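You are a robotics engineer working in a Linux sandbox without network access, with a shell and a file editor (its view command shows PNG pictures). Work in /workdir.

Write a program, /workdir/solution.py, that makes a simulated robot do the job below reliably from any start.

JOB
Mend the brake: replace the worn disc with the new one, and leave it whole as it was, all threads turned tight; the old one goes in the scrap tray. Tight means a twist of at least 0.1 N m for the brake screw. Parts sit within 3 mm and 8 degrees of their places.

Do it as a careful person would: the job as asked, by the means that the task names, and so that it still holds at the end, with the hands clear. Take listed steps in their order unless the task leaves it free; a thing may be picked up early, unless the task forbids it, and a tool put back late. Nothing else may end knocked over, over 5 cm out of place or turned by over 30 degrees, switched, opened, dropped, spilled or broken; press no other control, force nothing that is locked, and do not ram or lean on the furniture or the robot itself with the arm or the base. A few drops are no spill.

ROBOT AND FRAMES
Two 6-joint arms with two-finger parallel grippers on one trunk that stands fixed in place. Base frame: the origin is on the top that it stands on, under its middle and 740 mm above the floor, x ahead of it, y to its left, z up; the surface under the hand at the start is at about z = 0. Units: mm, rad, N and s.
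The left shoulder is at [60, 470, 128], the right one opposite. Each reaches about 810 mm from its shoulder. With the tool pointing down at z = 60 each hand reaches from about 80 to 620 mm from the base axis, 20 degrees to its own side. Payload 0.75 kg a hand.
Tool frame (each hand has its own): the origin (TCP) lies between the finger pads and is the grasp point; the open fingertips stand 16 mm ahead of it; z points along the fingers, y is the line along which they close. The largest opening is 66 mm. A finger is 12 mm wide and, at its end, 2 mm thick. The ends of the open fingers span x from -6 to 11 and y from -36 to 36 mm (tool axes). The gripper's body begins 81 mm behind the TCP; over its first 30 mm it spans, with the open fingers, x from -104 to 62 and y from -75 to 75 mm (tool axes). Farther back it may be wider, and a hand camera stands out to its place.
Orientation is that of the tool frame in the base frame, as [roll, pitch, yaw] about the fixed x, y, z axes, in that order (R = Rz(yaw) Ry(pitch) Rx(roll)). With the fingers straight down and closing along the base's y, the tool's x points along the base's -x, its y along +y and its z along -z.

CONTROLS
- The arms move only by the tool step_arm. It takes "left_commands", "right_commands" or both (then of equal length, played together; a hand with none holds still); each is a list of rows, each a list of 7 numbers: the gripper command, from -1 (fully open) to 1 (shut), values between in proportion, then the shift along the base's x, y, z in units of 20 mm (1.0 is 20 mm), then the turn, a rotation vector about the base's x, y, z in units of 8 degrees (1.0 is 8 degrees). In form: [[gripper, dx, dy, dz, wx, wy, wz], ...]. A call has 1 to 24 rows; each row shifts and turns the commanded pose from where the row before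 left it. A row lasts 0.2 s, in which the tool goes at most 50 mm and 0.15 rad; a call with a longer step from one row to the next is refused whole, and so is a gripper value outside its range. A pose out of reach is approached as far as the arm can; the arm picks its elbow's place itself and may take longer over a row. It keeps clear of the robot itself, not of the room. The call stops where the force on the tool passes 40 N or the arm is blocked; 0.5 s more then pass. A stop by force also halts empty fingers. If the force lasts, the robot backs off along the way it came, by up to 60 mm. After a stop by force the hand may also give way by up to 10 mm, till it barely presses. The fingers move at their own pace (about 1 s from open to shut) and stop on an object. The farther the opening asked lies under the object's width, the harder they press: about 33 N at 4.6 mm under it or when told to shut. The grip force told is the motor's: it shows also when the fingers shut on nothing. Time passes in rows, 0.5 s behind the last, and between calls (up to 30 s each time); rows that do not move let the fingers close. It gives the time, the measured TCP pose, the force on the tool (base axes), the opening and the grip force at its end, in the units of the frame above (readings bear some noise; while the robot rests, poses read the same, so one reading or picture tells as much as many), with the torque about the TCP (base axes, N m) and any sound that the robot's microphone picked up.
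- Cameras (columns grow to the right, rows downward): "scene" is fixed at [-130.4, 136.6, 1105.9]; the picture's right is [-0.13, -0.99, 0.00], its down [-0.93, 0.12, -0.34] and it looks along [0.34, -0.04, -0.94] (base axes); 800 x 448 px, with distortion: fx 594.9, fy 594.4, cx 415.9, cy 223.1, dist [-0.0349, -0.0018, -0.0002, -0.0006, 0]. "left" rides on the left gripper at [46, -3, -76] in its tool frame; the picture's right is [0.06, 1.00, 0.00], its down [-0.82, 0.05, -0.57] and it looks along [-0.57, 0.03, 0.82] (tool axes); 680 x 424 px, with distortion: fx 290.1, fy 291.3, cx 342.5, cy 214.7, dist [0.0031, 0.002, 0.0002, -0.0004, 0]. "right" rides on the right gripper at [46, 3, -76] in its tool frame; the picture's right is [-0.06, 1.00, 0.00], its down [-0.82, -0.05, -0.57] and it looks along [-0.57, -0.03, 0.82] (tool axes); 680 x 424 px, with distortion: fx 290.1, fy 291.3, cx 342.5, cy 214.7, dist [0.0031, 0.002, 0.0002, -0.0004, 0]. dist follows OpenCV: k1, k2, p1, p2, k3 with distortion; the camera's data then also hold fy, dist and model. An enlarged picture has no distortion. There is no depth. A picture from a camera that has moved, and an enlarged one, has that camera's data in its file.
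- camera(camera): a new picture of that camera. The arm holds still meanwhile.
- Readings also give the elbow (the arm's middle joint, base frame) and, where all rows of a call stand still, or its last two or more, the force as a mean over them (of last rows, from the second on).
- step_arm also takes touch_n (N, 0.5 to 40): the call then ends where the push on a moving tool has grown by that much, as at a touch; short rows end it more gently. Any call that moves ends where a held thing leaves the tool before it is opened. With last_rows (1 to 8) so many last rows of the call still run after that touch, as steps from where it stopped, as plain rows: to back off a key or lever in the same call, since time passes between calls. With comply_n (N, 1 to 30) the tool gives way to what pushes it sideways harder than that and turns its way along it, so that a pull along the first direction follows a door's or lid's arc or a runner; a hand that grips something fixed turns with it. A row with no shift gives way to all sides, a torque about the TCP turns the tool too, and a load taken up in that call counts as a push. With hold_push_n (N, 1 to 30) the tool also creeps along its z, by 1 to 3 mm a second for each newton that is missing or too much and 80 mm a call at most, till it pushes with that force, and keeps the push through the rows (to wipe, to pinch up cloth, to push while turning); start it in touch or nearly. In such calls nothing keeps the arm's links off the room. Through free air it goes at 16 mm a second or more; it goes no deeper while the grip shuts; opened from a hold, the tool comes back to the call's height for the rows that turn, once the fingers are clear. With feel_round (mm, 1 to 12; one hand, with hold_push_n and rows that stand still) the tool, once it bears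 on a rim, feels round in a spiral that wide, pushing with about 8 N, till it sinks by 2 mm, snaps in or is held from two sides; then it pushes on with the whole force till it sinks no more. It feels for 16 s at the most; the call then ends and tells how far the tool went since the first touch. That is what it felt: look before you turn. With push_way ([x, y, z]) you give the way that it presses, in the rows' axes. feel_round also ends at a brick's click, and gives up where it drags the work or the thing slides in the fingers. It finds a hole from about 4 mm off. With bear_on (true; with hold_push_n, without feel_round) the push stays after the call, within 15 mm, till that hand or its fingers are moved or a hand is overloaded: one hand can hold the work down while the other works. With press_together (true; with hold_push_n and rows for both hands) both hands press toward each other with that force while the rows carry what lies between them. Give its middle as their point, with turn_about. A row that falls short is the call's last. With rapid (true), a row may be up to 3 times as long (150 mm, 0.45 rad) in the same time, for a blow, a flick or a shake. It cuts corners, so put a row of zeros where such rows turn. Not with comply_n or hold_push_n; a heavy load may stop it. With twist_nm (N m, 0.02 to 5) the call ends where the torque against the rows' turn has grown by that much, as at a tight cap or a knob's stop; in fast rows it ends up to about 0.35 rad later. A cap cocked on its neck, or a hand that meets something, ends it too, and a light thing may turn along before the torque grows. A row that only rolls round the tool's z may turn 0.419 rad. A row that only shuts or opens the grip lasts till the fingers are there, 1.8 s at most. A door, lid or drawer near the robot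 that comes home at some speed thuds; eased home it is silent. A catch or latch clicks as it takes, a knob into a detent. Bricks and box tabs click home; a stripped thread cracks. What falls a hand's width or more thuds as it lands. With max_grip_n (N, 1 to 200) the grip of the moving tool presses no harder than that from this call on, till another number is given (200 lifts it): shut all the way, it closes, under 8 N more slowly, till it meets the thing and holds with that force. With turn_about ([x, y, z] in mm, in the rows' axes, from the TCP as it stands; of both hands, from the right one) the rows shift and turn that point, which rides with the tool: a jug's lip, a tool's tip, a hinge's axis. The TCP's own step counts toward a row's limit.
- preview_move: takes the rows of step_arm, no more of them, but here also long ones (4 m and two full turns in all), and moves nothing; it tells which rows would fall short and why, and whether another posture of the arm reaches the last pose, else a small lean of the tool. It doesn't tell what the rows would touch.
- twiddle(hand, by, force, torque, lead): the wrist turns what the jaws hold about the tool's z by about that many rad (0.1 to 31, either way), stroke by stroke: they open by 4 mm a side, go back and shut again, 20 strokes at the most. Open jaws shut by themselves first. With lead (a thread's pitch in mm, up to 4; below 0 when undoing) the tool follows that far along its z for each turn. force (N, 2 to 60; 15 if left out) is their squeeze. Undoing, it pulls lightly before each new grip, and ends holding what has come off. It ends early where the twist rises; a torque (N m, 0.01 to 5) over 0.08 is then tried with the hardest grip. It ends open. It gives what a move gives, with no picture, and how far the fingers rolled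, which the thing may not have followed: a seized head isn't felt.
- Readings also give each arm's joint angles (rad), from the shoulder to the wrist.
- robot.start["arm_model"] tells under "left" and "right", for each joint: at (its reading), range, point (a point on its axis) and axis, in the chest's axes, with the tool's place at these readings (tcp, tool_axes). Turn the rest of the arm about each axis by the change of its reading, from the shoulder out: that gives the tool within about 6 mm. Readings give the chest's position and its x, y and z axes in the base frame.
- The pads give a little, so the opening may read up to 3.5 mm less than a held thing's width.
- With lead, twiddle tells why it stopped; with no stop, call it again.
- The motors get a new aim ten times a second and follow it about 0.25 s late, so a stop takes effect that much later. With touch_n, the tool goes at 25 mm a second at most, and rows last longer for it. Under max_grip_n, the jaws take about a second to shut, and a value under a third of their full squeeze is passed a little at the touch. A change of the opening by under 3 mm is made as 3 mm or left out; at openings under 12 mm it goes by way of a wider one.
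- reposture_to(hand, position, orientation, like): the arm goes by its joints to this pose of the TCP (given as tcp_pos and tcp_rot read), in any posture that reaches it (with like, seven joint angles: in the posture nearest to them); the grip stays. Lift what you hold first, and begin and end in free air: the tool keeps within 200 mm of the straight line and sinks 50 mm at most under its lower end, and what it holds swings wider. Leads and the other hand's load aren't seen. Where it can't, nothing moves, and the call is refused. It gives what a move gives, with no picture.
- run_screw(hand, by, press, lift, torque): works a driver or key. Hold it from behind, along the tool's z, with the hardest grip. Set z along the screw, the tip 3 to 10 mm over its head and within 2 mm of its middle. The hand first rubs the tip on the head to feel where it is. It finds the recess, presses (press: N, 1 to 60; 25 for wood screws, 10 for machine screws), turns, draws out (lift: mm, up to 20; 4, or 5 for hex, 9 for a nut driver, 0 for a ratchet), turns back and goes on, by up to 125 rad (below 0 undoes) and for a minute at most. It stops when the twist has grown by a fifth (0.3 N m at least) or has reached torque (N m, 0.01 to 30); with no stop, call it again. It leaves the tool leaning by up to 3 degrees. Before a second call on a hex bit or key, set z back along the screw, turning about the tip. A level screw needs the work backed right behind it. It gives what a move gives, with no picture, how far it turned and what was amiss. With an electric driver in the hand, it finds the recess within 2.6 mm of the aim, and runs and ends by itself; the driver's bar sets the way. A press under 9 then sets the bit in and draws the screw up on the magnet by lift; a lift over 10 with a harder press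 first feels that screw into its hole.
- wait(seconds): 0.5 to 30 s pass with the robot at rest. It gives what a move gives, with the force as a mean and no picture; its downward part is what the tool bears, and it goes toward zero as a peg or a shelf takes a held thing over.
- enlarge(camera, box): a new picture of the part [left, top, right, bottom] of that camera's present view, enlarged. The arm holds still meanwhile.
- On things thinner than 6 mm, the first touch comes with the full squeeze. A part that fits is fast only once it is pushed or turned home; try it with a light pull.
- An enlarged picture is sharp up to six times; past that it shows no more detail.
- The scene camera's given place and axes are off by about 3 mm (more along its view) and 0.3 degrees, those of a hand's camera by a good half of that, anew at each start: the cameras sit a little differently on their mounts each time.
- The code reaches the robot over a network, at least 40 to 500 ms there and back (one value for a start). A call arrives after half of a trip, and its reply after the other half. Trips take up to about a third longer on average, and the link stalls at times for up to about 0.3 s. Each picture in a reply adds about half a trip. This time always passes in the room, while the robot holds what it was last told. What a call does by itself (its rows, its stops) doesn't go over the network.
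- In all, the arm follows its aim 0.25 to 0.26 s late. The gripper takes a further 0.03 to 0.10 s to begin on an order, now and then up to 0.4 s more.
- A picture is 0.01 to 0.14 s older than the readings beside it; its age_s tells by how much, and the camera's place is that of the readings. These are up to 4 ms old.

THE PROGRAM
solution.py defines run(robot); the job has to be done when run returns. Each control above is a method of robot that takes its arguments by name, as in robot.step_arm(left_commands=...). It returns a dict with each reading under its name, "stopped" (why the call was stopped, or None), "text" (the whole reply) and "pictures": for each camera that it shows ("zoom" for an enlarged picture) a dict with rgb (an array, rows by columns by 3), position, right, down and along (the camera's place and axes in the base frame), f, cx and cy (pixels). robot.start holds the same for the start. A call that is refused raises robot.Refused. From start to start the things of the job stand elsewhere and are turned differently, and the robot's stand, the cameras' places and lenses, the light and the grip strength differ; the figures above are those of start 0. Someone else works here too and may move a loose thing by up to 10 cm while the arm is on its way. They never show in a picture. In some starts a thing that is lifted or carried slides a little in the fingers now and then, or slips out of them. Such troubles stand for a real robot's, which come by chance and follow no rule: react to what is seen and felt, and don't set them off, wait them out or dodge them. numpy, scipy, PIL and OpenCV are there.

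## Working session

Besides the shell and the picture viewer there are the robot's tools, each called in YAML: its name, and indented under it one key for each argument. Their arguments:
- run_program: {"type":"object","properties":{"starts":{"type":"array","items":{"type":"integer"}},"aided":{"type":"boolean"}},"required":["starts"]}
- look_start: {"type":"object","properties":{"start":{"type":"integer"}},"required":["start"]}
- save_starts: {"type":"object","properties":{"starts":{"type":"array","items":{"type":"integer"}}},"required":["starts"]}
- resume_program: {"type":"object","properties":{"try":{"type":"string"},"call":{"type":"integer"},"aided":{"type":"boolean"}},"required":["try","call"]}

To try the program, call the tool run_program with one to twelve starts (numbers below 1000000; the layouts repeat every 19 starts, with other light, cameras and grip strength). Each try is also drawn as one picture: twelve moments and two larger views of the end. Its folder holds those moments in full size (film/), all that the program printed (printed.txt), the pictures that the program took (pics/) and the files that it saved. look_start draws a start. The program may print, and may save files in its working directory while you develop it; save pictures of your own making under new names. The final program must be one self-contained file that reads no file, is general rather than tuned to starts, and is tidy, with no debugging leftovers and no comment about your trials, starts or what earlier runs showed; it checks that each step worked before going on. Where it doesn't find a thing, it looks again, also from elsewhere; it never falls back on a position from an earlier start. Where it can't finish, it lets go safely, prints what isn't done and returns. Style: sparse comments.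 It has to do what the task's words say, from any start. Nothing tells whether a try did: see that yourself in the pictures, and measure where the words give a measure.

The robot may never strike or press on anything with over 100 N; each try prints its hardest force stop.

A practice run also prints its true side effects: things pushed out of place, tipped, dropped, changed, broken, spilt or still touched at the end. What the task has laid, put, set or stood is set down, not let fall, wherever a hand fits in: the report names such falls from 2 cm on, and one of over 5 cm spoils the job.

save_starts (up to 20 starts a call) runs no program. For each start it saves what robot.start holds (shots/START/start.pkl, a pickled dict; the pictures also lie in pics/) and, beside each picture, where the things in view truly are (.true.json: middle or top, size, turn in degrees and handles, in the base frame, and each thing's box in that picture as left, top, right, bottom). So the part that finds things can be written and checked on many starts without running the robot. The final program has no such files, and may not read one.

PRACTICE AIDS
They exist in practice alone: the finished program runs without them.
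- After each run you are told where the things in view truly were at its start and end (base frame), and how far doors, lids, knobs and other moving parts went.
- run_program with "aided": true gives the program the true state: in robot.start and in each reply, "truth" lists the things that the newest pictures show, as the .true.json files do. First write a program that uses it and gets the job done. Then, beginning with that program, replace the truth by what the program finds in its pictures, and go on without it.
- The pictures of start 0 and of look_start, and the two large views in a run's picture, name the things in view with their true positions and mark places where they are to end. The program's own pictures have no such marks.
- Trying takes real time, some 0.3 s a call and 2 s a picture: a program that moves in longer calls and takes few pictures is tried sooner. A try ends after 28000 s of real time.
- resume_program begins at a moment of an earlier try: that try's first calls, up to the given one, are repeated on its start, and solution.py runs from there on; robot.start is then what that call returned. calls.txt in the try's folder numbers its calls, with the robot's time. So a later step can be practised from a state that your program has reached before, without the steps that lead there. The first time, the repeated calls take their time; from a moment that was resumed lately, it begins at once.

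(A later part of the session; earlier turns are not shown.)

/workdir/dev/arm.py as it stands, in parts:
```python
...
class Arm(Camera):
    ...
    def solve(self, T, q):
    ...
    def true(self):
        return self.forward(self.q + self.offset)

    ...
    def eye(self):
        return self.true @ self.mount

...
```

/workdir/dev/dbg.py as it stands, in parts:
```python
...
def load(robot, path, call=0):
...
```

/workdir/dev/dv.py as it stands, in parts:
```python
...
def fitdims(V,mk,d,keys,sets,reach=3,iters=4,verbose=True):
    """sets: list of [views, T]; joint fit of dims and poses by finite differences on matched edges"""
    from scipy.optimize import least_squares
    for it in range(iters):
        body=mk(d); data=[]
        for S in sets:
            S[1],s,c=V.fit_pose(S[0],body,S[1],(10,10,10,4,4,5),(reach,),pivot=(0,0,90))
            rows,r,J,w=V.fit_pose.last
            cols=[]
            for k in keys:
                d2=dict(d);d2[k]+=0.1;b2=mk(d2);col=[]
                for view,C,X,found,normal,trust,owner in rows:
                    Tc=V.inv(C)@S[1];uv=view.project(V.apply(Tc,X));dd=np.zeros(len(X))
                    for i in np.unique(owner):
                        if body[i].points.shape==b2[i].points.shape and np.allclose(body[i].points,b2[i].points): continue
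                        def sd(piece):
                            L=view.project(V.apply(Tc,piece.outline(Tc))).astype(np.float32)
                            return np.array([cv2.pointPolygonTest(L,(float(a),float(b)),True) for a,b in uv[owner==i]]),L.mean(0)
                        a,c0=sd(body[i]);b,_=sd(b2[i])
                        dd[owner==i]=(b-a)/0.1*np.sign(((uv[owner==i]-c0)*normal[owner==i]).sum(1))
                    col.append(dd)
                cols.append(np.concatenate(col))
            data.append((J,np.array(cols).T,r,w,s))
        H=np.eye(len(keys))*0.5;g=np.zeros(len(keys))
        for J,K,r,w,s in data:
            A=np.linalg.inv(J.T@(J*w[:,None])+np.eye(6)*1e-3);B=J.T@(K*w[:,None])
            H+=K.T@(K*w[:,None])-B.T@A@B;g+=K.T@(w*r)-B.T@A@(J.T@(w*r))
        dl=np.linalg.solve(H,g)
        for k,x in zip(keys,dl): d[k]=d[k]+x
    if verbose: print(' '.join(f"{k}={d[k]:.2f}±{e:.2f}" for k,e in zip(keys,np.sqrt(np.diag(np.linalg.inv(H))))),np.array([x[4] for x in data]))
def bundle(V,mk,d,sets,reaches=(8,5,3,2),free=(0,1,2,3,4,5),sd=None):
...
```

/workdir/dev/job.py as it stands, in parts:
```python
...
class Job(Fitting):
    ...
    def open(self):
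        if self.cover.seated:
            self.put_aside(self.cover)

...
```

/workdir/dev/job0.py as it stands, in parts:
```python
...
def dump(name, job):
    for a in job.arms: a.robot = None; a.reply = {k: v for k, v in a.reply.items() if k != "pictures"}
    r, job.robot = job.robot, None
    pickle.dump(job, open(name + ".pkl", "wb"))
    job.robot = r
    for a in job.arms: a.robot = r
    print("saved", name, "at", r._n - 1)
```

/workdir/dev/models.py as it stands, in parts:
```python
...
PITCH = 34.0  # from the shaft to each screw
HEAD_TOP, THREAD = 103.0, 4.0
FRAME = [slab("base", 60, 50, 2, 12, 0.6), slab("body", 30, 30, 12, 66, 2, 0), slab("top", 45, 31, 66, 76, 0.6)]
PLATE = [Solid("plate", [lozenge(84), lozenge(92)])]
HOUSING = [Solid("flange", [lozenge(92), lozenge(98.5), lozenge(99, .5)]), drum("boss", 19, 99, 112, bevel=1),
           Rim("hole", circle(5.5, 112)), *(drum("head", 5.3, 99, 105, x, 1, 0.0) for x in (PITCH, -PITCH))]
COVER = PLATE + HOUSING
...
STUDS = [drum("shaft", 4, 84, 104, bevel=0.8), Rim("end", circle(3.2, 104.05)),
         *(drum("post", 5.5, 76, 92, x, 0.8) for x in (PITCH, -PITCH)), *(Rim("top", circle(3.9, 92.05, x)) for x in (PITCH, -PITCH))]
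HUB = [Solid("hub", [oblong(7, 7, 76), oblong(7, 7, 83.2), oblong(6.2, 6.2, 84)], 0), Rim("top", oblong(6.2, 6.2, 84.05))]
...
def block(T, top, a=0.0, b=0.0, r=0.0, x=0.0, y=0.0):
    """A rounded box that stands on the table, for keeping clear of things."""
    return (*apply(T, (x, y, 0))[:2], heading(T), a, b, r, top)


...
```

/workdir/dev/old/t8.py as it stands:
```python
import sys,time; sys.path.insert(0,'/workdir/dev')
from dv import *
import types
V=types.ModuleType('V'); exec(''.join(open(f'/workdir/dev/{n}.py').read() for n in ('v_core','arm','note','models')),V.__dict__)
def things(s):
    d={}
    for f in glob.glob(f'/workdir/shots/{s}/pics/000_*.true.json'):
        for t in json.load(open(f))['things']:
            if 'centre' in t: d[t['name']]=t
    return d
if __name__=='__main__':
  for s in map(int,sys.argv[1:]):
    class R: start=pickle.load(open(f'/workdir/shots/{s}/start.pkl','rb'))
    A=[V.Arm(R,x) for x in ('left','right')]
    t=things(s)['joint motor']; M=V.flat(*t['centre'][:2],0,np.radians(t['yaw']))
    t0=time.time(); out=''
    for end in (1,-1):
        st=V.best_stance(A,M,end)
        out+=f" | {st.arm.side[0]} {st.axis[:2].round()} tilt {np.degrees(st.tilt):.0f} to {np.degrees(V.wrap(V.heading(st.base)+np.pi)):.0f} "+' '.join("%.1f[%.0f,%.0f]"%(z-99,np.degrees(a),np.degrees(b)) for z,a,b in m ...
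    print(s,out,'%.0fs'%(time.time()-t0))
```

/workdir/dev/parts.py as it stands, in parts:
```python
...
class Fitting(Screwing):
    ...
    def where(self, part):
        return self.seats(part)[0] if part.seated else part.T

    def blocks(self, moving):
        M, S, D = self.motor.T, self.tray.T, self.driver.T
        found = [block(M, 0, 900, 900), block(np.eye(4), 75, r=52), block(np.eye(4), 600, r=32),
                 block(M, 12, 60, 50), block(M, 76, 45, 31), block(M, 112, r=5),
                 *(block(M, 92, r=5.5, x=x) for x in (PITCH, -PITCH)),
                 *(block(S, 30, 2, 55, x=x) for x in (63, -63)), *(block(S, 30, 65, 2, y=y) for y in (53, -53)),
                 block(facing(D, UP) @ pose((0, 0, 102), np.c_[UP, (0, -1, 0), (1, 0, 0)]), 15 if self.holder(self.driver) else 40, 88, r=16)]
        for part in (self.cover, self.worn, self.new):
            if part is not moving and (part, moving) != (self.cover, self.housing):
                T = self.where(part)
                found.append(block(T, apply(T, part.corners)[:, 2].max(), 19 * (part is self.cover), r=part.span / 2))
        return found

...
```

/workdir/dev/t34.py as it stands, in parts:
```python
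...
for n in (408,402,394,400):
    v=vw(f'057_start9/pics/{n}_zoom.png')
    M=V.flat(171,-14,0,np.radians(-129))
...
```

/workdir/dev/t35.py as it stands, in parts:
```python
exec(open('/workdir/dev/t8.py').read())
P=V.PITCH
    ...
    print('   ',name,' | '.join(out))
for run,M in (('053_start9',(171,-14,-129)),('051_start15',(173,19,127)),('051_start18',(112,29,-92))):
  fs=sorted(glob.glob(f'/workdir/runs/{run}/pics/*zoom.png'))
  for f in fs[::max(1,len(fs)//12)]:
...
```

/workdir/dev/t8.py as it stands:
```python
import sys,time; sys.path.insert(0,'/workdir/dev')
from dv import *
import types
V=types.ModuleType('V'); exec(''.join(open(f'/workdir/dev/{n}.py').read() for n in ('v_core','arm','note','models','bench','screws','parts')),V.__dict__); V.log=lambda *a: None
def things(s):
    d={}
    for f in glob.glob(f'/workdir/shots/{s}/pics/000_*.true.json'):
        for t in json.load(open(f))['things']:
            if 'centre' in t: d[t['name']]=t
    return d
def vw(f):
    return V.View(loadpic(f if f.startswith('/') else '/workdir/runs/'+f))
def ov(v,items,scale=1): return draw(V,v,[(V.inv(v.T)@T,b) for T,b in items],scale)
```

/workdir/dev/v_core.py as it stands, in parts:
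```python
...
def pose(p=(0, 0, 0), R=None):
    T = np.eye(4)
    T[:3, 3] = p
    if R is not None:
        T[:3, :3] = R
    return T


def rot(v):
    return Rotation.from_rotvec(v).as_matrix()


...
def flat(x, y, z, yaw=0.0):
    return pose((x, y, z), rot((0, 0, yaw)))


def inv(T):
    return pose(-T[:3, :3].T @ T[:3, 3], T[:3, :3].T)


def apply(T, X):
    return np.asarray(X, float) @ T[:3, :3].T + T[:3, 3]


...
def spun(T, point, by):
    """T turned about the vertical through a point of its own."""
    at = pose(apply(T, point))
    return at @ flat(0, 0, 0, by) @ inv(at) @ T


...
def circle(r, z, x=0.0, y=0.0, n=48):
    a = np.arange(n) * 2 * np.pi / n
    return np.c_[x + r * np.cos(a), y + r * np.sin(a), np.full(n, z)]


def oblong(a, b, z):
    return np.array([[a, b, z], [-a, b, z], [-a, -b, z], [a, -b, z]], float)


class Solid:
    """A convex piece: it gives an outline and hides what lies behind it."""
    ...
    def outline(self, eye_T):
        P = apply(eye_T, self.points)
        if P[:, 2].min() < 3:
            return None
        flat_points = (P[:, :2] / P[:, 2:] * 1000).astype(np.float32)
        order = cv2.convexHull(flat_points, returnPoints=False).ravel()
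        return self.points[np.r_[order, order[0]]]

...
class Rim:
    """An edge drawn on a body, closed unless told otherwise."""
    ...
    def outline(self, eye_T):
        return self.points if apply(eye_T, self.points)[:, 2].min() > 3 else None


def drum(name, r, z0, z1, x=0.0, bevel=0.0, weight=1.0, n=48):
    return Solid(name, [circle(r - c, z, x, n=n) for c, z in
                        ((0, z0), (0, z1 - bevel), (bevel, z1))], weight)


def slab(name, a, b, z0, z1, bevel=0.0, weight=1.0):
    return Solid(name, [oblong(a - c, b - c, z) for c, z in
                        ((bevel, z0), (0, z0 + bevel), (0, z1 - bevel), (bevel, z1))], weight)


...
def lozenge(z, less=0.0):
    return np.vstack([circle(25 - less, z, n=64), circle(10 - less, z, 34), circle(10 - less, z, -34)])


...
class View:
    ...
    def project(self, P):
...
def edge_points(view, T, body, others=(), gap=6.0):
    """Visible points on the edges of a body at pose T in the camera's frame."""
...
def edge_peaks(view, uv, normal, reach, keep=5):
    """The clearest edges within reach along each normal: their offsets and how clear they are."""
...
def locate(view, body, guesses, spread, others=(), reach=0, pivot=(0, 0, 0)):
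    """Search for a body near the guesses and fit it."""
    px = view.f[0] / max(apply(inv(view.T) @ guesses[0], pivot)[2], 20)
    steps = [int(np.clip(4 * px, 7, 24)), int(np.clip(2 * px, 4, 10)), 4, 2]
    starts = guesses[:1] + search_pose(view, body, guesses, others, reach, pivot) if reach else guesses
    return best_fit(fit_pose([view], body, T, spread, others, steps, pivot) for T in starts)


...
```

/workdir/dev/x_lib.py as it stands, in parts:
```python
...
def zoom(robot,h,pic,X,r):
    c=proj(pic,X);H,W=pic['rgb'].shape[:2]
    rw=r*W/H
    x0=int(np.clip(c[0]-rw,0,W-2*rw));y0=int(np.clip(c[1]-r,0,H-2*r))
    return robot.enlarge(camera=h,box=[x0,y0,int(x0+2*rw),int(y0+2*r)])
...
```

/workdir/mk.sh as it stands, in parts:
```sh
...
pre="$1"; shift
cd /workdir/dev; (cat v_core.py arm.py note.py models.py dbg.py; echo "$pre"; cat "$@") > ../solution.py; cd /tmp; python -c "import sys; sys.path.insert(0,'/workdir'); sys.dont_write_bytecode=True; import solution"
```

```bash
cd /workdir; python - <<'E'
import json
for t in json.load(open('shots/9/pics/000_scene.true.json'))['things']: print(t)
E
cat > dev/t36.py <<'E'
exec(open('/workdir/dev/t8.py').read())
from scipy.optimize import least_squares
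P=V.PITCH
def mk(d,kind):
    FR=[V.slab("base",d['ba'],d['bb'],d['bz']-10,d['bz'],d['bv']),V.slab("body",30,30,12,66,2,0),V.slab("top",d['ta'],d['tb'],66,d['tz'],d['tv']),
        V.Rim("face",V.oblong(d['ta']-d['tv'],d['tb']-d['tv'],d['tz']+.05)),V.Rim("face",V.oblong(d['ba']-d['bv'],d['bb']-d['bv'],d['bz']+.05))]
    if kind=='c':
        return FR+V.LINING+V.PLATE+[V.Solid("flange",[V.lozenge(92),V.lozenge(d['fz']-.5),V.lozenge(d['fz'],.5)]),V.drum("boss",d['br'],99,d['hz'],bevel=d['hv']),V.Rim("face",V.circle(d['br']-d['hv'],d['hz']+.05)),
            V.Rim("hole",V.circle(d['hr'],d['hz']+.05)),*V.HOUSING[3:]]
    return FR+V.LINING+[V.drum("shaft",4,84,d['sz'],bevel=0.8),V.Rim("end",V.circle(3.2,d['sz']+.05)),
    *(V.drum("post",d['pr'],76,92,x,0.8) for x in (P,-P)),*(V.Rim("top",V.circle(r,92.05,x)) for x in (P,-P) for r in (d['p1'],d['p2']))]
d=dict(ba=61,bb=50,bz=12,bv=1.1,ta=46,tb=31,tz=76,tv=1.0,fz=99,br=19,hz=112,hv=1.0,hr=5.5,sz=104,pr=5.5,p1=4.7,p2=3.85)
sets=[]
for run,M,kind,fs in (('053_start9',(171,-14,-129),'c',None),('051_start15',(173,19,127),'c',None),('051_start18',(112,29,-92),'c',None),('057_start9',(171,-14,-129),'s',['408']),('056_start9',(171,-14,-129),'s',['417']),('053_start9',(171,-14,-129),'s','late')):
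  al=sorted(glob.glob(f'/workdir/runs/{run}/pics/*zoom.png'))
  fs=al[::max(1,len(al)//8)]+al[:4] if fs is None else al[-14:] if fs=='late' else [f'/workdir/runs/{run}/pics/{n}_zoom.png' for n in fs]
  for f in fs:
    v=vw(f)
    M0=V.flat(M[0],M[1],0,np.radians(M[2]))
    if np.linalg.norm(v.T[:3,3]-V.apply(M0,(0,0,90)))>300 or v.T[2,3]<150: continue
    T,s,c=V.locate(v,mk(d,kind),[V.spun(M0,(0,0,90),a) for a in np.radians([0,-4,4,-8,8])],(8,8,8,3,3,4),(),20,(0,0,90))
    if s>0.65 and c>250: sets.append([v,T,kind,f]); print(f[-28:],kind,'%.2f'%s,c,V.apply(V.inv(T),v.T[:3,3]))
keys=list(d); x0=np.array([d[k] for k in keys],float)
for it in range(3):
    data=[]
    for v,T,kind,f in sets:
        X,uv,n,o=V.edge_points(v,V.inv(v.T)@T,mk(d,kind)); off,cl=V.edge_peaks(v,uv,n,3)
        off=np.where(cl>.3,off,9); j=np.abs(off).argmin(1); off=off[np.arange(len(j)),j]; k=np.abs(off)<2
        data.append((uv[k]+off[k,None]*n[k],n[k],o[k]))
    def resid(b,v,T,p,n,o):
        Tc=V.inv(v.T)@T; rr=np.zeros(len(p))
        for i in np.unique(o):
            L=v.project(V.apply(Tc,b[i].outline(Tc))); q=p[o==i][:,None]; e=np.diff(L,axis=0)
            t=np.clip(((q-L[:-1])*e).sum(2)/((e*e).sum(1)+1e-9),0,1); df=q-L[:-1]-t[...,None]*e
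            k=(df**2).sum(2).argmin(1); rr[o==i]=(df[np.arange(len(k)),k]*n[o==i]).sum(1)
        return rr
    B={kind:[mk(d,kind)]+[mk({**d,k:d[k]+.05},kind) for k in keys] for kind in 'cs'}
    H=np.eye(len(keys))*1.0; g=-(np.array([d[k] for k in keys])-x0)*1.0; keep=[]
    for S,D in zip(sets,data):
        v,T,kind,f=S; r=resid(B[kind][0],v,T,*D); w=1/(1+(r/.6)**2)
        K=np.array([(r-resid(b,v,T,*D))/.05 for b in B[kind][1:]]).T
        J=np.array([(r-resid(B[kind][0],v,T@V.pose(e[:3],V.rot(e[3:]/100)),*D))/.05 for e in np.eye(6)*.05]).T
        A=np.linalg.inv(J.T@(J*w[:,None])+np.eye(6)*1e-3);Bm=J.T@(K*w[:,None])
        H+=K.T@(K*w[:,None])-Bm.T@A@Bm;g+=K.T@(w*r)-Bm.T@A@(J.T@(w*r)); keep.append((A,Bm,J.T@(w*r)))
    dl=np.linalg.solve(H,g)
    for S,(A,Bm,b) in zip(sets,keep):
        e=A@(b-Bm@dl); S[1]=S[1]@V.pose(e[:3],V.rot(e[3:]/100))
    for k,x in zip(keys,dl): d[k]+=x
    print(' '.join(f"{k}={d[k]:.2f}±{e:.2f}" for k,e in zip(keys,np.sqrt(np.diag(np.linalg.inv(H))))))
pickle.dump([(T,kind,f) for v,T,kind,f in sets],open('/workdir/dev/sets.pkl','wb'))
E
time python dev/t36.py
```

```text
{'name': 'joint motor', 'centre': [171.0, -14.0, 52.0], 'size': [120.0, 100.0, 104.0], 'yaw': -129.0, 'tilt': 0, 'foot_top_z': [0.0, 104.0], 'box': [309, 258, 392, 327]}
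{'name': 'new disc', 'centre': [82.0, 196.0, 13.0], 'size': [46.0, 46.0, 8.0], 'yaw': 149.0, 'tilt': 0, 'foot_top_z': [9.0, 17.0], 'box': [236, 365, 277, 392]}
{'name': 'pressure plate', 'centre': [171.0, -14.0, 88.0], 'size': [88.0, 50.0, 8.0], 'yaw': -129.0, 'tilt': 0, 'foot_top_z': [84.0, 92.0], 'box': [320, 255, 380, 266]}
{'name': 'green magnet housing', 'centre': [171.0, -14.0, 102.0], 'size': [88.0, 50.0, 20.0], 'yaw': -129.0, 'tilt': 0, 'foot_top_z': [92.0, 112.0], 'box': [320, 239, 380, 261]}
{'name': 'brake screw', 'centre': [192.0, 13.0, 96.0], 'size': [11.0, 11.0, 15.0], 'yaw': -129.0, 'tilt': 0, 'foot_top_z': [88.0, 103.0], 'box': [323, 248, 330, 252]}
{'name': 'brake screw', 'centre': [149.0, -40.0, 96.0], 'size': [11.0, 11.0, 15.0], 'yaw': -129.0, 'tilt': 0, 'foot_top_z': [88.0, 103.0], 'box': [370, 247, 376, 251]}
{'name': 'worn disc', 'centre': [171.0, -14.0, 80.0], 'size': [46.0, 46.0, 8.0], 'yaw': -129.0, 'tilt': 0, 'foot_top_z': [76.0, 84.0], 'box': [334, 264, 366, 271]}
{'name': 'scrap tray', 'top': [132.0, -247.0, 4.0], 'size': [120.0, 100.0], 'yaw': -94.0}
{'name': 'brake leaflet', 'centre': [446.0, -2.0, 133.0], 'size': [420.0, 193.0, 265.0], 'yaw': -82.0, 'tilt': 0, 'foot_top_z': [0.0, 265.0], 'box': [105, 113, 370, 321]}
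{'name': 'scrap tray', 'centre': [132.0, -247.0, 15.0], 'size': [130.0, 110.0, 30.0], 'yaw': -94.0, 'tilt': 0, 'foot_top_z': [0.0, 30.0], 'box': [442, 250, 519, 298]}
{'name': 'cross screwdriver', 'centre': [224.0, 246.0, 24.0], 'size': [204.0, 34.0, 31.0], 'yaw': -85.0, 'tilt': 0, 'foot_top_z': [9.0, 40.0], 'handles': [[219.0, 302.0, 24.0]], 'box': [77, 320, 236, 383]}
{'name': 'repair board', 'centre': [145.0, 239.0, 9.0], 'size': [240.0, 260.0, 17.0], 'yaw': -85.0, 'tilt': 0, 'foot_top_z': [0.0, 17.0], 'box': [50, 311, 346, 462]}
053_start9/pics/303_zoom.png c 0.80 521 [-70.28   0.77 226.83]
053_start9/pics/305_zoom.png c 0.93 700 [-56.08   0.16 183.26]
053_start9/pics/303_zoom.png c 0.80 521 [-70.28   0.77 226.83]
053_start9/pics/305_zoom.png c 0.93 700 [-56.08   0.16 183.26]
51_start15/pics/133_zoom.png c 0.68 507 [ 63.48 -91.91 346.28]
51_start15/pics/177_zoom.png c 0.85 735 [-19.01 -14.37 321.02]
51_start15/pics/200_zoom.png c 0.85 738 [-24.1   -9.   321.16]
51_start15/pics/215_zoom.png c 0.85 733 [-22.77 -10.67 324.92]
51_start15/pics/008_zoom.png c 0.69 386 [ 41.88 -32.16 300.43]
51_start15/pics/015_zoom.png c 0.87 467 [-47.36  31.24 289.73]
51_start18/pics/116_zoom.png c 0.70 580 [-37.31  51.38 317.  ]
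51_start18/pics/148_zoom.png c 0.69 571 [-41.31  61.19 309.27]
51_start18/pics/187_zoom.png c 0.72 453 [-36.86  56.11 336.77]
51_start18/pics/220_zoom.png c 0.72 598 [-41.08  63.87 328.22]
51_start18/pics/252_zoom.png c 0.74 615 [-43.41  61.64 326.04]
51_start18/pics/288_zoom.png c 0.72 590 [-43.42  57.99 325.89]
51_start18/pics/326_zoom.png c 0.85 716 [  0.81  58.32 320.32]
51_start18/pics/364_zoom.png c 0.86 737 [  6.52  56.06 326.43]
51_start18/pics/008_zoom.png c 0.74 376 [-65.57  34.29 298.13]
51_start18/pics/015_zoom.png c 0.82 379 [ 59.71  46.38 288.04]
057_start9/pics/408_zoom.png s 0.77 503 [ 53.08  29.34 282.88]
056_start9/pics/417_zoom.png s 0.78 525 [ 13.33  11.37 213.2 ]
053_start9/pics/324_zoom.png s 0.89 571 [-34.15 -25.56 235.35]
053_start9/pics/328_zoom.png s 0.91 532 [-49.77  31.56 216.98]
053_start9/pics/335_zoom.png s 0.85 496 [ 13.52 -19.89 230.69]
053_start9/pics/337_zoom.png s 0.79 521 [ 17.42 -30.61 193.15]
053_start9/pics/354_zoom.png s 0.65 388 [ 42.65  22.21 215.03]
ba=60.82±0.04 bb=49.88±0.03 bz=12.55±0.13 bv=1.09±0.02 ta=46.03±0.02 tb=30.99±0.01 tz=75.91±0.06 tv=0.97±0.01 fz=99.13±0.07 br=19.00±0.01 hz=111.88±0.06 hv=0.97±0.01 hr=5.46±0.01 sz=103.82±0.16 pr=5.47±0.02 p1=4.65±0.03 p2=3.90±0.03
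ba=60.74±0.04 bb=49.82±0.03 bz=12.79±0.13 bv=1.07±0.02 ta=46.04±0.02 tb=30.99±0.01 tz=75.84±0.06 tv=0.96±0.01 fz=99.17±0.07 br=19.00±0.01 hz=111.84±0.06 hv=0.96±0.01 hr=5.45±0.01 sz=103.71±0.15 pr=5.47±0.02 p1=4.64±0.02 p2=3.92±0.03
ba=60.68±0.04 bb=49.78±0.03 bz=12.92±0.13 bv=1.06±0.02 ta=46.04±0.02 tb=30.99±0.01 tz=75.78±0.06 tv=0.96±0.01 fz=99.18±0.06 br=19.00±0.01 hz=111.80±0.06 hv=0.95±0.01 hr=5.45±0.01 sz=103.64±0.15 pr=5.46±0.02 p1=4.64±0.02 p2=3.92±0.03
real	0m29.719s
user	0m49.488s
sys	0m0.542s
```

```bash
cd /workdir; sed -i 's/d=dict(ba=61,bb=50,bz=12,bv=1.1/d=dict(ba=60,bb=50,bz=14,bv=1.0/; s/for it in range(3)/for it in range(6)/' dev/t36.py; python dev/t36.py | cut -c1-200
```

```text
053_start9/pics/303_zoom.png c 0.82 535 [-69.98   1.36 227.32]
053_start9/pics/305_zoom.png c 0.91 706 [-55.91  -0.12 184.59]
053_start9/pics/303_zoom.png c 0.82 535 [-69.98   1.36 227.32]
053_start9/pics/305_zoom.png c 0.91 706 [-55.91  -0.12 184.59]
51_start15/pics/133_zoom.png c 0.70 523 [ 63.31 -92.29 345.97]
51_start15/pics/177_zoom.png c 0.90 770 [-19.28 -13.49 320.98]
51_start15/pics/200_zoom.png c 0.88 758 [-24.46  -8.08 321.02]
51_start15/pics/215_zoom.png c 0.88 746 [-22.24  -9.79 325.  ]
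51_start15/pics/008_zoom.png c 0.78 436 [ 42.5  -30.27 299.98]
51_start15/pics/015_zoom.png c 0.86 485 [-46.43  31.21 290.24]
51_start18/pics/116_zoom.png c 0.70 583 [-39.84  51.39 316.73]
51_start18/pics/148_zoom.png c 0.68 566 [-47.98  60.75 307.23]
51_start18/pics/187_zoom.png c 0.73 457 [-39.05  56.68 337.07]
51_start18/pics/220_zoom.png c 0.74 612 [-43.7   64.57 328.32]
51_start18/pics/252_zoom.png c 0.73 606 [-45.9   62.42 326.22]
51_start18/pics/288_zoom.png c 0.73 594 [-46.04  58.72 326.28]
51_start18/pics/326_zoom.png c 0.86 715 [  0.21  58.37 320.21]
51_start18/pics/364_zoom.png c 0.86 731 [  5.97  56.12 326.35]
51_start18/pics/008_zoom.png c 0.77 411 [-65.01  34.25 298.72]
51_start18/pics/015_zoom.png c 0.80 370 [ 59.5   46.22 288.09]
057_start9/pics/408_zoom.png s 0.78 538 [ 55.62  29.35 282.45]
056_start9/pics/417_zoom.png s 0.79 541 [ 13.11  11.72 213.09]
053_start9/pics/303_zoom.png s 0.66 401 [-69.76   1.42 226.81]
053_start9/pics/324_zoom.png s 0.88 566 [-33.71 -25.05 235.63]
053_start9/pics/328_zoom.png s 0.92 535 [-49.62  31.29 217.27]
053_start9/pics/335_zoom.png s 0.85 492 [ 14.38 -19.22 230.74]
053_start9/pics/337_zoom.png s 0.77 509 [ 17.5  -30.18 193.25]
ba=59.93±0.04 bb=49.94±0.03 bz=14.19±0.12 bv=1.00±0.02 ta=46.01±0.02 tb=31.00±0.01 tz=75.84±0.06 tv=0.97±0.01 fz=99.14±0.07 br=19.01±0.01 hz=111.92±0.06 hv=0.96±0.01 hr=5.46±0.01 sz=103.89±0.15 pr=5.4
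ba=59.89±0.04 bb=49.90±0.03 bz=14.30±0.13 bv=1.00±0.02 ta=46.02±0.02 tb=31.00±0.01 tz=75.74±0.06 tv=0.96±0.01 fz=99.17±0.07 br=19.02±0.01 hz=111.87±0.06 hv=0.95±0.01 hr=5.45±0.01 sz=103.82±0.15 pr=5.4
ba=59.87±0.04 bb=49.89±0.03 bz=14.30±0.13 bv=1.00±0.02 ta=46.02±0.02 tb=31.00±0.01 tz=75.64±0.06 tv=0.95±0.01 fz=99.17±0.06 br=19.02±0.01 hz=111.83±0.06 hv=0.95±0.01 hr=5.45±0.01 sz=103.78±0.15 pr=5.4
ba=59.87±0.04 bb=49.89±0.03 bz=14.29±0.12 bv=1.00±0.02 ta=46.03±0.02 tb=31.01±0.01 tz=75.58±0.06 tv=0.94±0.01 fz=99.16±0.06 br=19.02±0.01 hz=111.80±0.06 hv=0.95±0.01 hr=5.45±0.01 sz=103.75±0.15 pr=5.4
ba=59.86±0.04 bb=49.89±0.03 bz=14.27±0.13 bv=1.00±0.02 ta=46.03±0.02 tb=31.01±0.01 tz=75.54±0.06 tv=0.94±0.01 fz=99.15±0.06 br=19.02±0.01 hz=111.78±0.06 hv=0.95±0.01 hr=5.45±0.01 sz=103.74±0.15 pr=5.4
ba=59.86±0.04 bb=49.89±0.03 bz=14.25±0.13 bv=1.00±0.02 ta=46.03±0.02 tb=31.01±0.01 tz=75.51±0.06 tv=0.94±0.01 fz=99.15±0.06 br=19.02±0.01 hz=111.76±0.06 hv=0.94±0.01 hr=5.45±0.01 sz=103.72±0.15 pr=5.4
```

```bash
cd /workdir/dev; python - <<'E'
def sub(f, a, b, n=1):
    s = open(f).read(); assert s.count(a) >= 1, (f, a); open(f, "w").write(s.replace(a, b) if n == 0 else s.replace(a, b, n))
sub("models.py", '''FRAME = [slab("base", 60, 50, 2, 12, 0.6), slab("body", 30, 30, 12, 66, 2, 0), slab("top", 45, 31, 66, 76, 0.6)]''',
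'''FRAME = [slab("base", 60, 50, 0, 14, 1), slab("body", 30, 30, 14, 66, 2, 0), slab("top", 46, 31, 66, 76, 1),
         Rim("face", oblong(59, 49, 14.05)), Rim("face", oblong(45, 30, 76.05))]''')
sub("models.py", '''           Rim("hole", circle(5.5, 112)), *(drum''', '''           Rim("face", circle(18, 112.05)), Rim("hole", circle(5.45, 112.05)), *(drum''')
sub("models.py", '''*(Rim("top", circle(3.9, 92.05, x)) for x in (PITCH, -PITCH))]''', '''*(Rim("top", circle(r, 92.05, x)) for x in (PITCH, -PITCH) for r in (3.9, 4.65))]''')
sub("parts.py", "block(M, 12, 60, 50), block(M, 76, 45, 31)", "block(M, 14, 60, 50), block(M, 76, 46, 31)")
E
cat > t37.py <<'E'
exec(open('/workdir/dev/t8.py').read())
OLD=[V.slab("base", 60, 50, 2, 12, 0.6), V.slab("body", 30, 30, 12, 66, 2, 0), V.slab("top", 45, 31, 66, 76, 0.6)]
M=V.flat(171,-14,0,np.radians(-129))
turns=np.radians([0,-4,4,-8,8])
for run,ns in (('057',(384,387,394,396,398,400,402,408,425,428,433,447)),('056',(433,436,442,451,452,457,469,471,476,489,491,493,495))):
  prev=None
  for n in ns:
    v=vw(f'{run}_start9/pics/{n}_zoom.png')
    cover=n>420
    g=v.rgb.astype(int); v.blind=cv2.dilate(cv2.morphologyEx((g.max(2)<48).astype(np.uint8),cv2.MORPH_OPEN,np.ones((9,9))),np.ones((9,9)))
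    # the held part
    C=v.T; Tt=C@V.inv(V.pose((46,-3,-76),V.Rotation.from_matrix(np.c_[(.06,1,0),(-.82,.05,-.57),(-.57,.03,.82)]).as_matrix()))
    at=V.apply(Tt,(3,0,15))
    if n==408: at=np.array([176,-6,83.])
    if cover: G=V.flat(*at[:2],at[2]-87,np.radians(-129)); P,s,c=V.locate(v,V.COVER,[V.spun(G,(0,0,88),a) for a in turns],(8,8,6,6,6,6),(),12,(0,0,88)); oth=[(P,V.COVER)]; piv=(0,0,88)
    else: G=V.flat(*at,np.radians(-129)); P,s,c=V.locate(v,V.DISC,[V.spun(G,(0,0,0),a) for a in turns],(8,8,6,6,6,6),(),12,(0,0,0)); oth=[(P,V.DISC)]; piv=(0,0,0)
    out='%s %d part %.2f'%(run,n,s)
    for F in (OLD,V.FRAME):
        body=F+(V.LINING if cover else V.HUB)+V.STUDS
        T,s,c=V.locate(v,body,[V.spun(V.pose((5,6,1))@M,(0,0,90),a) for a in turns],(8,8,8,3,3,4),oth,15,(0,0,90))
        out+=' | %.2f %3d %s rel %s'%(s,c,np.round(V.apply(T,(0,0,90)),1),np.round(V.apply(V.inv(T)@P,piv),1))
    print(out)
E
python t37.py
```

```text
057 384 part 1.00 | 0.92 153 [174.2  -7.8  93. ] rel [  2.6  70.5 131.9] | 0.82 230 [174.5  -7.9  93. ] rel [  3.   69.7 132.9]
057 387 part 1.00 | 0.89 208 [175.6  -7.6  91.4] rel [  3.8   2.6 121.7] | 0.90 377 [175.5  -7.5  91.2] rel [  3.8   2.9 121.9]
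057 394 part 1.00 | 0.93 287 [175.7  -7.9  91. ] rel [  0.6   0.4 111.3] | 0.86 384 [175.6  -7.9  90.7] rel [  0.4   0.6 111.5]
057 396 part 1.00 | 0.88 274 [175.8  -8.4  90.1] rel [  0.2   0.4 101.7] | 0.88 409 [175.7  -8.3  91.1] rel [  0.    0.6 100.8]
057 398 part 1.00 | 0.87 267 [175.6  -8.6  90.7] rel [-1.   2.2 92.8] | 0.90 432 [175.6  -8.6  90.9] rel [-1.   2.3 92.5]
057 400 part 1.00 | 0.85 261 [175.7  -8.6  90.8] rel [ 0.8  0.6 91.5] | 0.91 436 [175.6  -8.5  91.1] rel [ 0.8  0.7 91.3]
057 402 part 0.99 | 0.85 308 [175.6  -9.1  91.1] rel [-0.2 -0.1 80.8] | 0.88 465 [175.5  -9.1  91.4] rel [-0.1 -0.1 80.5]
057 408 part 0.98 | 0.89 310 [176.7  -5.9  93. ] rel [-0.3  0.  79.8] | 0.78 456 [176.7  -6.   93.4] rel [-0.4 -0.1 79.4]
057 425 part 0.96 | 0.89 126 [175.3  -8.6  94.3] rel [ 15.8  65.  121.6] | 0.84 176 [175.4  -8.6  94.1] rel [ 16.2  64.4 122.9]
057 428 part 0.96 | 1.00  89 [175.5  -9.1  90.8] rel [  0.5   2.6 120.5] | 0.83 141 [176.2  -7.9  92. ] rel [  2.5   3.  119.3]
057 433 part 0.97 | 0.95 106 [175.7  -8.4  92. ] rel [  1.8   2.  111.4] | 0.84 169 [175.9  -8.   92. ] rel [  2.5   2.2 111.3]
057 447 part 0.58 | 0.87  90 [175.2  -9.4  90.9] rel [  6.8   3.2 105.8] | 0.76 160 [175.9  -8.2  92.1] rel [  8.5   3.5 104.5]
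056 433 part 0.96 | 0.86 166 [177.4  -7.1  90. ] rel [-27.4 -48.2 133.5] | 0.85 200 [177.3  -7.1  90. ] rel [-27.1 -47.7 134.1]
056 436 part 0.97 | 0.99  79 [175.1  -8.7  88.8] rel [ -3.5   2.2 122.7] | 0.79 130 [176.3  -8.1  92.5] rel [ -2.1   1.4 119.1]
056 442 part 0.92 | 0.99 102 [175.7  -9.   90.6] rel [ -0.6  -1.  112.4] | 0.88 182 [175.8  -8.2  92. ] rel [  0.3  -0.5 111.1]
056 451 part 0.92 | 0.99 103 [176.   -9.   90.7] rel [  0.1  -0.3 104. ] | 0.90 167 [170.2 -15.6  91.9] rel [ -8.6   0.2 102.7]
056 452 part 0.92 | 0.99 103 [175.6  -9.5  90.6] rel [ -0.5  -0.3 103.9] | 0.88 189 [175.8  -8.6  92.2] rel [  0.2   0.2 102.4]
056 457 part 0.93 | 0.97 112 [175.8  -9.4  92.2] rel [-0.5 -0.4 98.4] | 0.88 175 [169.2 -17.5  92.1] rel [-11.   -0.2  98.3]
056 469 part 0.91 | 0.95 137 [175.6  -9.5  92.2] rel [-0.4  0.2 95.5] | 0.81 234 [176.   -8.8  92.3] rel [ 0.5  0.3 95.4]
056 471 part 0.92 | 0.92 121 [175.   -8.9  91.1] rel [-0.5  1.  98.6] | 0.83 222 [176.3  -8.7  92. ] rel [ 0.5  0.1 97.7]
056 476 part 0.94 | 0.93 115 [175.9  -8.9  88.9] rel [ -0.2  -0.6 101.5] | 0.85 232 [176.1  -8.4  92.2] rel [ 0.4 -0.3 98.3]
056 489 part 0.92 | 0.94 125 [176.1  -9.8  91.4] rel [-0.5 -0.8 97.7] | 0.86 244 [176.1  -8.7  92.3] rel [ 0.3 -0.1 96.8]
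056 491 part 0.91 | 0.99 135 [175.9  -9.1  90.9] rel [ -0.2  -0.4 102.6] | 0.86 236 [175.8  -8.5  92.1] rel [  0.3   0.1 101.4]
056 493 part 0.91 | 0.92 134 [176.2  -9.5  91.4] rel [-0.2 -0.8 99.1] | 0.85 242 [175.9  -8.5  91.9] rel [ 0.5  0.1 98.7]
056 495 part 0.91 | 0.95 142 [175.4  -9.1  91.7] rel [-0.1  0.2 97.3] | 0.83 241 [175.7  -8.7  92.1] rel [ 0.5  0.2 97. ]
```

```bash
cd /workdir; grep -n -E "lifted|down|take |gripped|laid" runs/053_start9/log.txt runs/055_start9/log.txt runs/054_start9/log.txt | cut -c1-170 | head -60; grep "hover tip" runs/05[13]_start9/log.txt | head -20 | cut -c1-200
```

```text
runs/053_start9/log.txt:5:take cover [-0.01 -0.03  0.43] [ 0.44 -0.05 -0.37] [ 1.7 -4.   1.4] 478.5
runs/053_start9/log.txt:6:   gripped 49.8 [0.6  0.32 0.32] [ 0.62 -0.17  0.2 ] [ 0.82 -1.91  0.88]
runs/053_start9/log.txt:8:   down [ 2.55  2.19 -2.7 ] [-0.4  1.4 -2.1] stopped in row 9 (left hand): the force on the tool changed by as much as was asked; the commanded 
runs/053_start9/log.txt:9:   down [-0.55  3.45 -2.58] [ 0.6 -0.6  5. ] None
runs/053_start9/log.txt:17:take worn disc [-0.38 -0.37  0.61] [-0.41  0.54 -0.07] [0.9 5.4 0.3] 528.4
runs/053_start9/log.txt:18:   gripped 44.7 [-0.93  0.49  1.8 ] [-0.33  0.79 -0.18] [0.76 2.93 0.47]
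runs/053_start9/log.txt:20:   down [-0.54 -1.22 -3.  ] [-0.3  0.1  2.3] None
runs/053_start9/log.txt:21:   down [-0.63 -1.44  2.06] [-0.3  0.4  2.4] None
runs/053_start9/log.txt:22:   down [-0.38 -1.93  2.3 ] [-0.9 -0.2  0.3] stopped in row 3 (right hand): the force on the tool changed by as much as was asked; the commande
runs/055_start9/log.txt:5:take new disc [ 1.53 -4.78  0.09] [-2.37 -1.16  0.25] [-2.   3.3  3.1] 581.4
runs/055_start9/log.txt:32:take new disc [-0.1  -2.74 -0.94] [-0.71 -0.09 -0.14] [-1.  -0.5  2.2] 620.4
runs/055_start9/log.txt:33:   gripped 44.8 [ 0.2  -3.08 -0.04] [-0.83 -0.13  0.  ] [-0.4   0.85  3.33]
runs/055_start9/log.txt:34:   lifted [0. 0. 0.] [0. 0. 0.] [-0.4   0.85  3.33]
runs/055_start9/log.txt:66:take cover [ 3.04 -4.37  0.45] [-2.09 -2.25  0.52] [-2.3  2.3  3.1] 689.1
runs/055_start9/log.txt:123:take cover [ 2.54 -5.78  0.45] [-2.77 -1.42  0.06] [-2.5  4.1  2.2] 850.0
runs/055_start9/log.txt:169:take cover [ 2.39 -1.79 -1.02] [-2.17 -2.29  0.08] [-1.9  3.   0.4] 994.6
runs/055_start9/log.txt:170:   gripped 49.1 [ 2.   -1.91 -1.11] [-2.2  -2.33  0.2 ] [-1.92  2.36  0.43]
runs/055_start9/log.txt:171:   lifted [0. 0. 0.] [0. 0. 0.] [-1.92  2.36  0.43]
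runs/055_start9/log.txt:195:   down [-1.64  1.81 -0.4 ] [-1.1  0.3  3. ] None
runs/055_start9/log.txt:196:   down [-1.73  2.45 -0.53] [-0.4  0.7 -0.3] stopped in row 3 (left hand): the force on the tool changed by as much as was asked; the commande
runs/055_start9/log.txt:234:take cover [ 1.34 -0.94 -0.4 ] [-0.94  0.23 -0.29] [-1.3  0.2  2.4] 1164.1
runs/055_start9/log.txt:235:   gripped 49.3 [ 2.28 -0.78  0.1 ] [-0.98  0.19  0.12] [0.36 0.77 2.08]
runs/055_start9/log.txt:236:   lifted [0. 0. 0.] [0. 0. 0.] [0.36 0.77 2.08]
runs/054_start9/log.txt:4:take new disc [ 0.71 -1.83  0.38] [-1.06 -0.75  0.36] [-1.   2.9  1.2] 578.1
runs/054_start9/log.txt:5:   gripped 44.8 [ 0.44 -1.65  0.77] [-1.1  -0.91  0.36] [-1.84  3.13  1.74]
runs/054_start9/log.txt:42:take cover [ 0.64 -0.23 -0.6 ] [-0.57 -0.25  0.22] [-1.5  2.3  0.5] 651.3
runs/054_start9/log.txt:43:   gripped 49.8 [ 0.35 -0.88 -0.56] [-0.85 -0.24  0.24] [-1.78  2.18  0.2 ]
runs/051_start9/log.txt:hover tip [-0.56 -0.83  4.84] lean 0.6 113.2 [  1.9  -24.35  -3.55  -0.68  -4.56   0.1 ]
runs/051_start9/log.txt:hover tip [ 0.33 -0.48  3.86] lean 0.7 123.7 [  1.9  -24.35  -3.55  -0.68  -4.56   0.1 ]
runs/051_start9/log.txt:hover tip [0.   0.88 6.16] lean 1.0 134.7 [  1.9  -24.35  -3.55  -0.68  -4.56   0.1 ]
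runs/051_start9/log.txt:hover tip [-0.12  0.8   5.42] lean 1.9 150.4 [  1.89 -26.38  -5.52  -0.61  -4.05  -0.55]
runs/051_start9/log.txt:hover tip [0.61 0.19 7.78] lean 1.9 163.4 [  1.9  -28.51  -4.62   0.05  -5.74   0.19]
runs/051_start9/log.txt:hover tip [-0.06 -0.81  7.57] lean 2.3 191.4 [  1.76 -25.24  -7.19   2.29  -4.5    1.42]
runs/051_start9/log.txt:hover tip [-0.41  1.    7.89] lean 1.4 207.4 [  1.78 -26.27  -3.48   1.35  -5.49  -0.57]
runs/051_start9/log.txt:hover tip [-0.2  -0.72  7.92] lean 4.1 227.0 [  1.85 -22.6   -8.53   0.43  -4.96  -0.28]
runs/051_start9/log.txt:hover tip [ 0.73 -0.11  7.03] lean 4.1 237.7 [  1.85 -22.6   -8.53   0.43  -4.96  -0.28]
runs/051_start9/log.txt:hover tip [-0.38 -0.74  8.44] lean 3.8 248.9 [  1.85 -22.6   -8.53   0.43  -4.96  -0.28]
runs/051_start9/log.txt:hover tip [-0.75 -0.46  8.23] lean 3.9 262.8 [  1.52 -22.87  -7.47   2.34  -4.5    0.01]
runs/051_start9/log.txt:hover tip [-0.06  1.03  7.05] lean 4.1 278.6 [  1.69 -19.53  -6.51   1.94  -1.8    0.37]
runs/051_start9/log.txt:hover tip [0.13 0.35 7.25] lean 5.1 303.5 [  1.44 -19.27  -5.48   2.57  -1.69   1.42]
runs/051_start9/log.txt:hover tip [-0.32 -0.44  7.41] lean 5.0 319.4 [  1.47 -17.93 -10.94   3.22  -1.2   -3.45]
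runs/051_start9/log.txt:hover tip [-0.02  0.56  9.04] lean 5.3 344.5 [  1.63 -17.05  -6.04   2.63  -1.78   2.55]
runs/051_start9/log.txt:hover tip [-0.31 -0.24  8.07] lean 5.5 358.5 [  1.52 -19.43  -6.06   2.64  -4.23  -1.2 ]
runs/051_start9/log.txt:hover tip [ 0.12 -0.    7.72] lean 4.9 370.5 [  1.26 -19.49  -3.74   3.06  -5.4   -0.5 ]
runs/051_start9/log.txt:hover tip [-0.74 -0.36  7.12] lean 5.0 384.7 [  0.99 -19.12  -9.41   2.49  -4.33   1.77]
```

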